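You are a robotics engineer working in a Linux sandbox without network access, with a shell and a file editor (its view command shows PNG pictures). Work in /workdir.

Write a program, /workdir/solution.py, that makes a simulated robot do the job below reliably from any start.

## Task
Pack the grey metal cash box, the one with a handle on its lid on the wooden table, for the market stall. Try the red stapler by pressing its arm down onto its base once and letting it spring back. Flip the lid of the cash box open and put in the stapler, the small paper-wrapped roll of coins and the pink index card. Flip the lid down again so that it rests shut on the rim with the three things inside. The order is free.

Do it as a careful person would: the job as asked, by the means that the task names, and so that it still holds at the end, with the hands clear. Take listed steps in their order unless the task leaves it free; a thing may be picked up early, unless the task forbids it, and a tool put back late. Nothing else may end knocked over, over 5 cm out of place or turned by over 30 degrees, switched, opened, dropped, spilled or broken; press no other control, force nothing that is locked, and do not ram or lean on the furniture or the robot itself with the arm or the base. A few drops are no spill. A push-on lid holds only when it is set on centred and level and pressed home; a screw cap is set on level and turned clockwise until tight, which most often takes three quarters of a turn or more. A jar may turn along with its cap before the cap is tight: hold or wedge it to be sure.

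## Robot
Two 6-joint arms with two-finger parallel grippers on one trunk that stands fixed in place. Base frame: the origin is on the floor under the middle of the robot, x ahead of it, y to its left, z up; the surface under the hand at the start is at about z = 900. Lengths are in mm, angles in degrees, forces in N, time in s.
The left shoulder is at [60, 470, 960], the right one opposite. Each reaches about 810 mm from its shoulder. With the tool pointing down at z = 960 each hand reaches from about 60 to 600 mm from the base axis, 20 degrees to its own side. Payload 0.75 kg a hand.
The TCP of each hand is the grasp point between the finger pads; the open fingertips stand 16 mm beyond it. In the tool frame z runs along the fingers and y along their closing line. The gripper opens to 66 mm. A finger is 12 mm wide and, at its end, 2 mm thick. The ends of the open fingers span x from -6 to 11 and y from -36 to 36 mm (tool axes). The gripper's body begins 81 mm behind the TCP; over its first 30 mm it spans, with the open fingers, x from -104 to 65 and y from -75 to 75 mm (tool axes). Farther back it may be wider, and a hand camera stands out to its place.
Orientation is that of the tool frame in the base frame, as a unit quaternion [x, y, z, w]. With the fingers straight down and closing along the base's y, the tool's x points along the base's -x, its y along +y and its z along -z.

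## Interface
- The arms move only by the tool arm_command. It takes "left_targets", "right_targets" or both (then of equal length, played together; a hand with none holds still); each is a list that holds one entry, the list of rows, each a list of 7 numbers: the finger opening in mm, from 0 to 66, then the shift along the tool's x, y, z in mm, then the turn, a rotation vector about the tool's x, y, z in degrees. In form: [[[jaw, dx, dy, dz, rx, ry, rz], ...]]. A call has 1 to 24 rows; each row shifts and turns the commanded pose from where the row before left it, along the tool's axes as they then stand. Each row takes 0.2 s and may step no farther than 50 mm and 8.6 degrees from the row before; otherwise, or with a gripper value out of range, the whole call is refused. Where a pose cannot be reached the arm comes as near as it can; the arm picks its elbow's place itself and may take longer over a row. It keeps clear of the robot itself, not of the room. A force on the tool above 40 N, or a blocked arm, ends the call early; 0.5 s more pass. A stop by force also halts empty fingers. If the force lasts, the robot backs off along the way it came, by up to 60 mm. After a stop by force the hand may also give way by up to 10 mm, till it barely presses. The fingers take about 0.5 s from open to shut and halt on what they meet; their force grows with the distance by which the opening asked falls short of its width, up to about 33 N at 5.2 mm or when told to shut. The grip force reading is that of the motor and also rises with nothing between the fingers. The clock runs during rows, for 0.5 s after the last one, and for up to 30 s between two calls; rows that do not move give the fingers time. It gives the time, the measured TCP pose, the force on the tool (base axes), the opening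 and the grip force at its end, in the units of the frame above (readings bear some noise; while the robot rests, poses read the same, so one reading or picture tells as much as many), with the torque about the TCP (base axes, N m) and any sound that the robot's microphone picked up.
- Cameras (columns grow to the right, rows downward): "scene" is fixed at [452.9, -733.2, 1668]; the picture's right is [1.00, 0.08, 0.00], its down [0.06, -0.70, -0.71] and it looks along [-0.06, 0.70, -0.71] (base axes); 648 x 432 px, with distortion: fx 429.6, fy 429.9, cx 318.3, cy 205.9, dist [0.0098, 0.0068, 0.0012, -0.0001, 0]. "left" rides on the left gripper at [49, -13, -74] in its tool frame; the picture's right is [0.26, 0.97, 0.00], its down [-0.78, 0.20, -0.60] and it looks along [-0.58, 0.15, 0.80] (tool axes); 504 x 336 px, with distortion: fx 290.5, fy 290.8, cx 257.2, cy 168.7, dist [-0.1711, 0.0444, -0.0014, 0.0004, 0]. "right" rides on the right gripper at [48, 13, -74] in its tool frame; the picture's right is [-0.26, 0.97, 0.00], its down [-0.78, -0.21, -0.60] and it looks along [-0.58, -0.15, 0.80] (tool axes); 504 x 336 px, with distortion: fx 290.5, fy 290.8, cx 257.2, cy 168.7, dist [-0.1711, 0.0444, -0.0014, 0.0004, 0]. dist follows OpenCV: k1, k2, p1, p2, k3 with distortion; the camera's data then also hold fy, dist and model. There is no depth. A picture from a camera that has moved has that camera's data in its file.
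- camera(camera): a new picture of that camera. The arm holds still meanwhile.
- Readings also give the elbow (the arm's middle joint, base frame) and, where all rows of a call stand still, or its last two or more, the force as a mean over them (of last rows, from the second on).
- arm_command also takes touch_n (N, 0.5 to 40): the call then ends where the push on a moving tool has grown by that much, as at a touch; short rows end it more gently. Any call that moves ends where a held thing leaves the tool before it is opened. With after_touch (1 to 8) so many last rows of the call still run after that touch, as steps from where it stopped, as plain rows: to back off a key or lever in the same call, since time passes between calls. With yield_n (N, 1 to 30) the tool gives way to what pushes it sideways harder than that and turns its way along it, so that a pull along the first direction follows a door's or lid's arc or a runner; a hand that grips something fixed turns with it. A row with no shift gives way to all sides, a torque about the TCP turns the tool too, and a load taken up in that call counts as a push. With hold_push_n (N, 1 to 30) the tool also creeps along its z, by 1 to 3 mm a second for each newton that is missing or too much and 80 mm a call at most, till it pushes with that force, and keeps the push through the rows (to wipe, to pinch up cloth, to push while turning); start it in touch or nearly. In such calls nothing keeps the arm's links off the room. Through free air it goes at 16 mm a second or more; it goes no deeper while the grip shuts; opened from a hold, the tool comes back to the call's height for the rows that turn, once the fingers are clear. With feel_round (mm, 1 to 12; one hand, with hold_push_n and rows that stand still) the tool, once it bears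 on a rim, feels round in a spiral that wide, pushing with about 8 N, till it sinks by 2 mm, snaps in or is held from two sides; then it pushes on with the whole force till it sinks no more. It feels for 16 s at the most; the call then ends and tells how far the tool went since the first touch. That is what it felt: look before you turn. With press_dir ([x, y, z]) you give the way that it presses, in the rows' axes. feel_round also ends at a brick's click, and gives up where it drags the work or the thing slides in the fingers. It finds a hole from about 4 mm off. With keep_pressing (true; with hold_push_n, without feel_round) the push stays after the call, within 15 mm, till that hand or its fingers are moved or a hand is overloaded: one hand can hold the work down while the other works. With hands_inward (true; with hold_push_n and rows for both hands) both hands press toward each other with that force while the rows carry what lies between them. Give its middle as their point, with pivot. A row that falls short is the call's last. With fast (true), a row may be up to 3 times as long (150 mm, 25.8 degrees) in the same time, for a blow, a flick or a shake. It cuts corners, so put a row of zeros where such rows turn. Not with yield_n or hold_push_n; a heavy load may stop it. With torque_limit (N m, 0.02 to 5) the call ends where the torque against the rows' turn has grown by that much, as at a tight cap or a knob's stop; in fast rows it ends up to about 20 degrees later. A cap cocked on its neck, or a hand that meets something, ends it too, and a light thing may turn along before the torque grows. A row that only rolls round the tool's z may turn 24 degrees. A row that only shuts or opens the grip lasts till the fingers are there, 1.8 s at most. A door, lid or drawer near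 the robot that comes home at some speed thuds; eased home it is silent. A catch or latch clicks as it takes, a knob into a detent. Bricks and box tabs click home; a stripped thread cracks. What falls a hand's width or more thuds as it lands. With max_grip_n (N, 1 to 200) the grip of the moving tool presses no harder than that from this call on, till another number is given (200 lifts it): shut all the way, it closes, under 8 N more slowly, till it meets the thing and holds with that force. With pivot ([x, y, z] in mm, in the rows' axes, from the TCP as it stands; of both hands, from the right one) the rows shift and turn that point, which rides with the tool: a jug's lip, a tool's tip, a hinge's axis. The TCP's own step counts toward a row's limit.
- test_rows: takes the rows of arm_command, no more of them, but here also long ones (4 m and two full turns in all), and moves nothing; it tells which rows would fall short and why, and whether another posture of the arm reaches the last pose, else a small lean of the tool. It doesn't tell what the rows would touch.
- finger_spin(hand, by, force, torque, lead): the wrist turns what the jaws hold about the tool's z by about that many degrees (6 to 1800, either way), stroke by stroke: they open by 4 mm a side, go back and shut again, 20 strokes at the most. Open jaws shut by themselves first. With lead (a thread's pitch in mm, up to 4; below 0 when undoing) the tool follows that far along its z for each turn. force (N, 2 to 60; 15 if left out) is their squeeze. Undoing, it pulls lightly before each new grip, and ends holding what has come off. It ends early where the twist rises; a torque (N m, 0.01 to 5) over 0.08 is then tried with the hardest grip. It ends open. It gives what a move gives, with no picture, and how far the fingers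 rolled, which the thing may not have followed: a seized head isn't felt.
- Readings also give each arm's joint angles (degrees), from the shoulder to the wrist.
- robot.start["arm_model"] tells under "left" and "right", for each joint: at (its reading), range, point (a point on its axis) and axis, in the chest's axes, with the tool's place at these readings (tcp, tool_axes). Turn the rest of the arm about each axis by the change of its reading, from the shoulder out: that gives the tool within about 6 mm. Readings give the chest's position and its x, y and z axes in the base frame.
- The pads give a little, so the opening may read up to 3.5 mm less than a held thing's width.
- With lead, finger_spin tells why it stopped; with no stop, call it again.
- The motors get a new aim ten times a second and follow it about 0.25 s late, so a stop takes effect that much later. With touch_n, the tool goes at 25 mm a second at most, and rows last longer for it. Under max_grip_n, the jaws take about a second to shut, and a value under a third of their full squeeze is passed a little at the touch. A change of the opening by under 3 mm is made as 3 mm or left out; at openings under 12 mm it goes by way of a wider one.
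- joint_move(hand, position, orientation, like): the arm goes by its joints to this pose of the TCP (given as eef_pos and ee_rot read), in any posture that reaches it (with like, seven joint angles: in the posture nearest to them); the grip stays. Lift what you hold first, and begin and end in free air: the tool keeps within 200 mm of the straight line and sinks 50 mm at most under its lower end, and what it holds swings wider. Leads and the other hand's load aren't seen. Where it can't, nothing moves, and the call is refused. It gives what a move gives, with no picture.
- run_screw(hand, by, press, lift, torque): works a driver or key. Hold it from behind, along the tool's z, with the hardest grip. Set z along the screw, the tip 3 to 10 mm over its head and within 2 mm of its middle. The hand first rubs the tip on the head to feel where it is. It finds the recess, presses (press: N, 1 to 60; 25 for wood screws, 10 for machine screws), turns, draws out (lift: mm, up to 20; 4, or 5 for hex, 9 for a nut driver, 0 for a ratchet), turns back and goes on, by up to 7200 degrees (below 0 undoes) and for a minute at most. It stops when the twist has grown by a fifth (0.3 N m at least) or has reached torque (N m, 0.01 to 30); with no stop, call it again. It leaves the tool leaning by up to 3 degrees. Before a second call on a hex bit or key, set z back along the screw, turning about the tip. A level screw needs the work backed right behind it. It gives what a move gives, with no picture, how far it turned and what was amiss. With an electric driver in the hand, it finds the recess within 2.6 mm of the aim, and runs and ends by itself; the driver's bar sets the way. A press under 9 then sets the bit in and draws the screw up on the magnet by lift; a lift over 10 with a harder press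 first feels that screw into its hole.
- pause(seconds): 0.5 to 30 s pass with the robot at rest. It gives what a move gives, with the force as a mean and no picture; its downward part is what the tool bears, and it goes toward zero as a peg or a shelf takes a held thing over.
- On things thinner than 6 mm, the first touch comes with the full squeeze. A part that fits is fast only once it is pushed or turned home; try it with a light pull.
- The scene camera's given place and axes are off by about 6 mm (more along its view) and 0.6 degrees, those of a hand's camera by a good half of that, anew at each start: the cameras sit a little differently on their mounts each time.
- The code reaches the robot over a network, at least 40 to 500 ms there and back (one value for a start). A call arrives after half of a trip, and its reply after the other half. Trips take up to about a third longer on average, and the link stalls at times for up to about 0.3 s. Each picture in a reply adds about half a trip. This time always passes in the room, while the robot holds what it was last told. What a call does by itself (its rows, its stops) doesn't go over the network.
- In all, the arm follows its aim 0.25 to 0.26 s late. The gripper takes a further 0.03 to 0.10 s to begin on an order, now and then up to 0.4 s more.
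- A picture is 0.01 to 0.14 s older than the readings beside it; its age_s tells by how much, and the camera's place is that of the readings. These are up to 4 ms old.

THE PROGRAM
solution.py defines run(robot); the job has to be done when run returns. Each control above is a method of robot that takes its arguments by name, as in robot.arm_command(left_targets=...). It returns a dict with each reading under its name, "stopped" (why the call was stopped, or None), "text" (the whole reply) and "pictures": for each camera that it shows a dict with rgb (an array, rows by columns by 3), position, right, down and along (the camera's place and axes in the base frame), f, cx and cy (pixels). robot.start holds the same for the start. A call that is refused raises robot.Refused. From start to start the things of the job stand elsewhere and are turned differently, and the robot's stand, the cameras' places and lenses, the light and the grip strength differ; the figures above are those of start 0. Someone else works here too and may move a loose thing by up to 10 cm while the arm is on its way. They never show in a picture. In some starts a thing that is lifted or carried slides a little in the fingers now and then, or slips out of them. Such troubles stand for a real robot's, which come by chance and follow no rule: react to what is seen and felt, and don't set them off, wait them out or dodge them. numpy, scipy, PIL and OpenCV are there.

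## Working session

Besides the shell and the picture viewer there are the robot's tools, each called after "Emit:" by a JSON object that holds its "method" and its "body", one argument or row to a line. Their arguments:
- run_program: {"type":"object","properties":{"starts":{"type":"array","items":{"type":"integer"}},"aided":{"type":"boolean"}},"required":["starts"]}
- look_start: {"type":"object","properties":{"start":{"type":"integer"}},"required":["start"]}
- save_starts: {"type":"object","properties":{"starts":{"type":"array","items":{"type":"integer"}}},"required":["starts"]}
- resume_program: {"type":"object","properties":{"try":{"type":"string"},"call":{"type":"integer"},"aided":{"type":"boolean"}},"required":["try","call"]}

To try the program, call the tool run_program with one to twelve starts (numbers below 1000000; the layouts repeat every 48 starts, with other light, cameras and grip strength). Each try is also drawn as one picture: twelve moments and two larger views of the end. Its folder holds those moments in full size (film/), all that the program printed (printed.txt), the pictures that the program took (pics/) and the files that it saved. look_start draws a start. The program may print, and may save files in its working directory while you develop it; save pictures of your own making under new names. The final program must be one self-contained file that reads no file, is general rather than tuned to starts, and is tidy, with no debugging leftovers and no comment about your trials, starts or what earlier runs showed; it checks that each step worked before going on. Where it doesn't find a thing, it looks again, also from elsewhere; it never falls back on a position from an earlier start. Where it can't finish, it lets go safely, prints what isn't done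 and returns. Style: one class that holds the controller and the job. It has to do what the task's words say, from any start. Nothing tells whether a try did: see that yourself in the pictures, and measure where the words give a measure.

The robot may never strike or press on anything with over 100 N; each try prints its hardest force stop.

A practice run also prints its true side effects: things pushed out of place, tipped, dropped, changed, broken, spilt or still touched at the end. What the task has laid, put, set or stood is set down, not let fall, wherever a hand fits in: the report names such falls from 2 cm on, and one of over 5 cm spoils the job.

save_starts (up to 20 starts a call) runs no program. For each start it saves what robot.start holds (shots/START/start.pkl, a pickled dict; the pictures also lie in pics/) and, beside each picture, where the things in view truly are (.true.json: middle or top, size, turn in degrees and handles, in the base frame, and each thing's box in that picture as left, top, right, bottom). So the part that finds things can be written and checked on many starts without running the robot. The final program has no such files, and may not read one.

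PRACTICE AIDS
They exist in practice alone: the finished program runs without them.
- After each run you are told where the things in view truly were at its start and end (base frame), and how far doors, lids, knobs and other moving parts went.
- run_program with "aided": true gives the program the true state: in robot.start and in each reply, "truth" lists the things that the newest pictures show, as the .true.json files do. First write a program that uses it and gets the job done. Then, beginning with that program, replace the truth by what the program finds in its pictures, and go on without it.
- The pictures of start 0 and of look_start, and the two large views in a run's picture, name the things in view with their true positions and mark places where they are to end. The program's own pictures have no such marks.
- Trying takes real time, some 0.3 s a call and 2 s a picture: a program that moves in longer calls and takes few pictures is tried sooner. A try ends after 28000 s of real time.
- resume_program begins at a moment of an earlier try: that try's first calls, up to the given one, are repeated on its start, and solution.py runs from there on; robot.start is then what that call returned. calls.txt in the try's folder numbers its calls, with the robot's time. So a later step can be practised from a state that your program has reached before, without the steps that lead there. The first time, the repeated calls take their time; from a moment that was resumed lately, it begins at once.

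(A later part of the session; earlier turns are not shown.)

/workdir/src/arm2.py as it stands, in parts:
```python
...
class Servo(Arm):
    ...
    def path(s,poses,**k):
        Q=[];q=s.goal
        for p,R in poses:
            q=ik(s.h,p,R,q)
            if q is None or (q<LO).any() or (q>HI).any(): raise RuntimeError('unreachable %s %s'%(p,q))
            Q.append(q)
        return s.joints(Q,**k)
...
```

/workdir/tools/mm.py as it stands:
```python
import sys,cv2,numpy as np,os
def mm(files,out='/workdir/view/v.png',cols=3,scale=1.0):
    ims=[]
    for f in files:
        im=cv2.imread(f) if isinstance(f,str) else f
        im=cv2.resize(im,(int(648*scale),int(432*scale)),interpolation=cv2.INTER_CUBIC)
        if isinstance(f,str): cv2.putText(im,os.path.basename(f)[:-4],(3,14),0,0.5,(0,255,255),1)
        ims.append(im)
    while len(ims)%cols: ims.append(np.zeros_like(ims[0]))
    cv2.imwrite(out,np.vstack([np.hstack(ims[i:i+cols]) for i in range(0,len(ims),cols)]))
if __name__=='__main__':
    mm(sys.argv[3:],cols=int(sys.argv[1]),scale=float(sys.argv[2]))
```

Emit:
{"method": "resume_program", "body": {
  "try": "055_start237",
  "call": 210,
  "aided": true
}}

```text
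start 237: the program ran to its end; ended at 759 s after 162 calls; force stops 0; side effects: cash box was pushed out of place; coin roll is still touched; coin roll was dropped, not set down; coin roll was let fall 7 cm into its place; picture: runs/058_start237/film.png
truly, at the start (base frame, mm): stapler arm middle [362.0, 40.0, 941.0], turned to -0.0 degrees (shut 0.0, open 9.0); cash box lid middle [616.0, -113.0, 976.0], turned to -0.0 degrees (shut 0.0, open 105.0); stapler middle [363.0, 39.0, 916.0], turned 135.0 degrees; cash box middle [615.0, -111.0, 926.0], turned 18.0 degrees; coin roll middle [332.0, -297.0, 912.0], turned -140.0 degrees; index card middle [407.0, 243.0, 901.0], turned 20.0 degrees; rubber stamp middle [350.0, -377.0, 939.0], turned 90.0 degrees; postal scale middle [420.0, -710.0, 909.0], turned -90.0 degrees; postal scale tare button middle [334.0, -765.0, 919.0], slid to -0.0 (shut 0.0, open 2.0); badge press ram middle [705.0, -307.0, 1046.0], slid to -0.0 (shut 0.0, open 75.0)
truly, at the end (base frame, mm): stapler arm middle [321.0, 18.0, 941.0], turned to -0.0 degrees (shut 0.0, open 9.0); cash box lid middle [549.0, 20.0, 1034.0], turned to 105.0 degrees (shut 0.0, open 105.0); stapler middle [321.0, 16.0, 916.0], turned 90.0 degrees; cash box middle [556.0, -110.0, 927.0], turned 3.0 degrees; coin roll middle [426.0, -334.0, 912.0], turned -149.0 degrees; rubber stamp middle [350.0, -377.0, 939.0], turned 90.0 degrees; badge press ram middle [705.0, -307.0, 1046.0], slid to -0.0 (shut 0.0, open 75.0); badge press middle [750.0, -307.0, 995.0], turned -90.0 degrees; postal scale middle [420.0, -710.0, 909.0], turned -90.0 degrees
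truly, parts that move: stapler arm turns from 0 (shut) to 9 (open) degrees: -0 at the start, -0 to -0 on the way, -0 at the end; cash box lid turns from 0 (shut) to 105 (open) degrees: -0 at the start, -0 to 105 on the way, 105 at the end; postal scale tare button slides from 0 (shut) to 2 (open) mm: -0 at the start, -0 to -0 on the way, -0 at the end; badge press ram slides from 0 (shut) to 75 (open) mm: -0 at the start, -0 to -0 on the way, -0 at the end
ok 25.7/-6/0 25.2/-9/6 25.2/-8/5
ok 25.7/-8/0 25.7/-9/0 25.7/-9/0
ok 25.7/-7/0 25.0/-8/6 25.0/-9/6
ok 25.7/-8/0 25.7/-8/1 25.7/-8/1
ok 25.7/-9/0 25.2/-10/5 25.2/-10/5
ok 25.7/-9/1 25.7/-9/1 25.7/-9/1
ok 25.9/-6/0 25.7/-7/0 25.7/-6/0
ok 25.7/-8/1 25.7/-8/1 25.0/-9/6
LOST 25.7/-9/1 25.7/-9/1
ok 25.9/-15/64 25.7/-16/65 25.4/-15/67
ok 27.2/-7/62 27.2/-8/62 27.2/-8/62
ok 27.2/-7/62 26.8/-9/65 26.8/-8/65
ok 27.2/-6/62 27.2/-8/63 27.2/-7/62
ok 27.2/-9/61 27.2/-9/62 27.2/-10/62
ok 27.2/-9/62 27.2/-9/63 27.2/-9/62
ok 27.2/-9/62 27.2/-9/62 27.2/-9/62
```

```bash
cd /workdir; cp solution_055.py solution.py; cmp solution.py runs/055_start237/solution.py && echo restored
```

```text
restored
```

```bash
cd /workdir; cmp solution.py runs/055_start147/solution.py && echo "solution.py = tested version"; grep -c "truth\|pickle\|open(\|imwrite" solution.py; cd tools; python3 - <<'E'
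import glob,os,cv2
from mm import mm
calls=[int(l.split()[0]) for l in open('/workdir/runs/055_start181/calls.txt') if l.split()[3]=='camera']
fs=sorted(glob.glob('/workdir/runs/055_start181/pics/*.png'))[3:]
ims=[]
for c,f in zip(calls,fs):
    if 36<c<175:
        im=cv2.resize(cv2.imread(f),(504,336)); cv2.putText(im,'c%d %s'%(c,os.path.basename(f)[4]),(3,40),0,1.4,(0,255,255),3); ims.append(im)
mm(ims,cols=8,scale=0.36)
E
```

```text
solution.py = tested version
0
```

View /workdir/view/v.png

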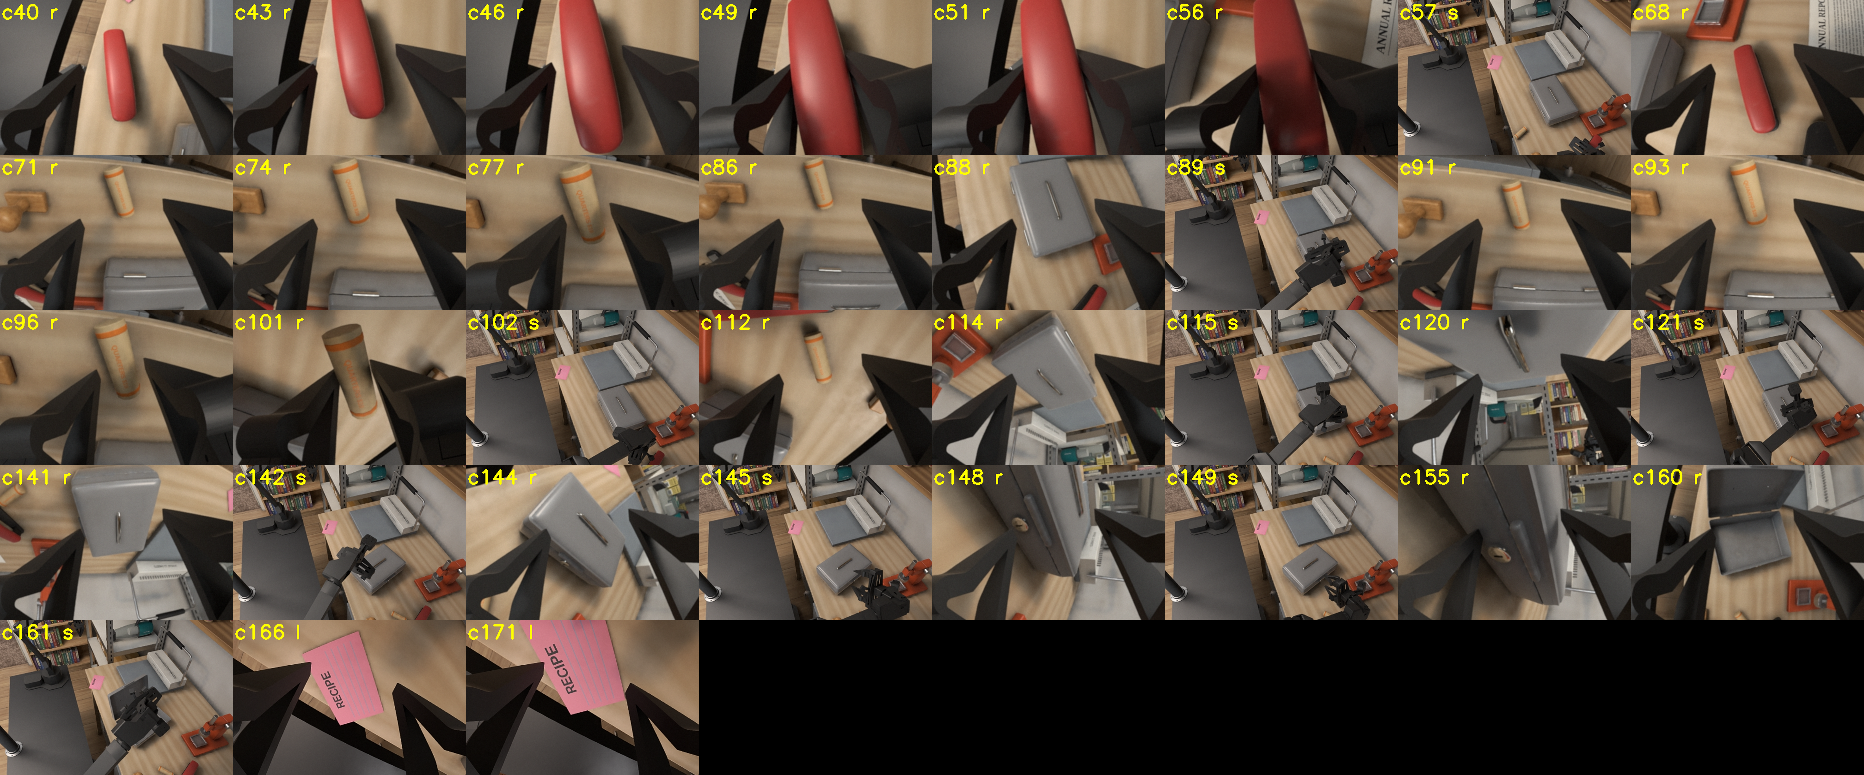

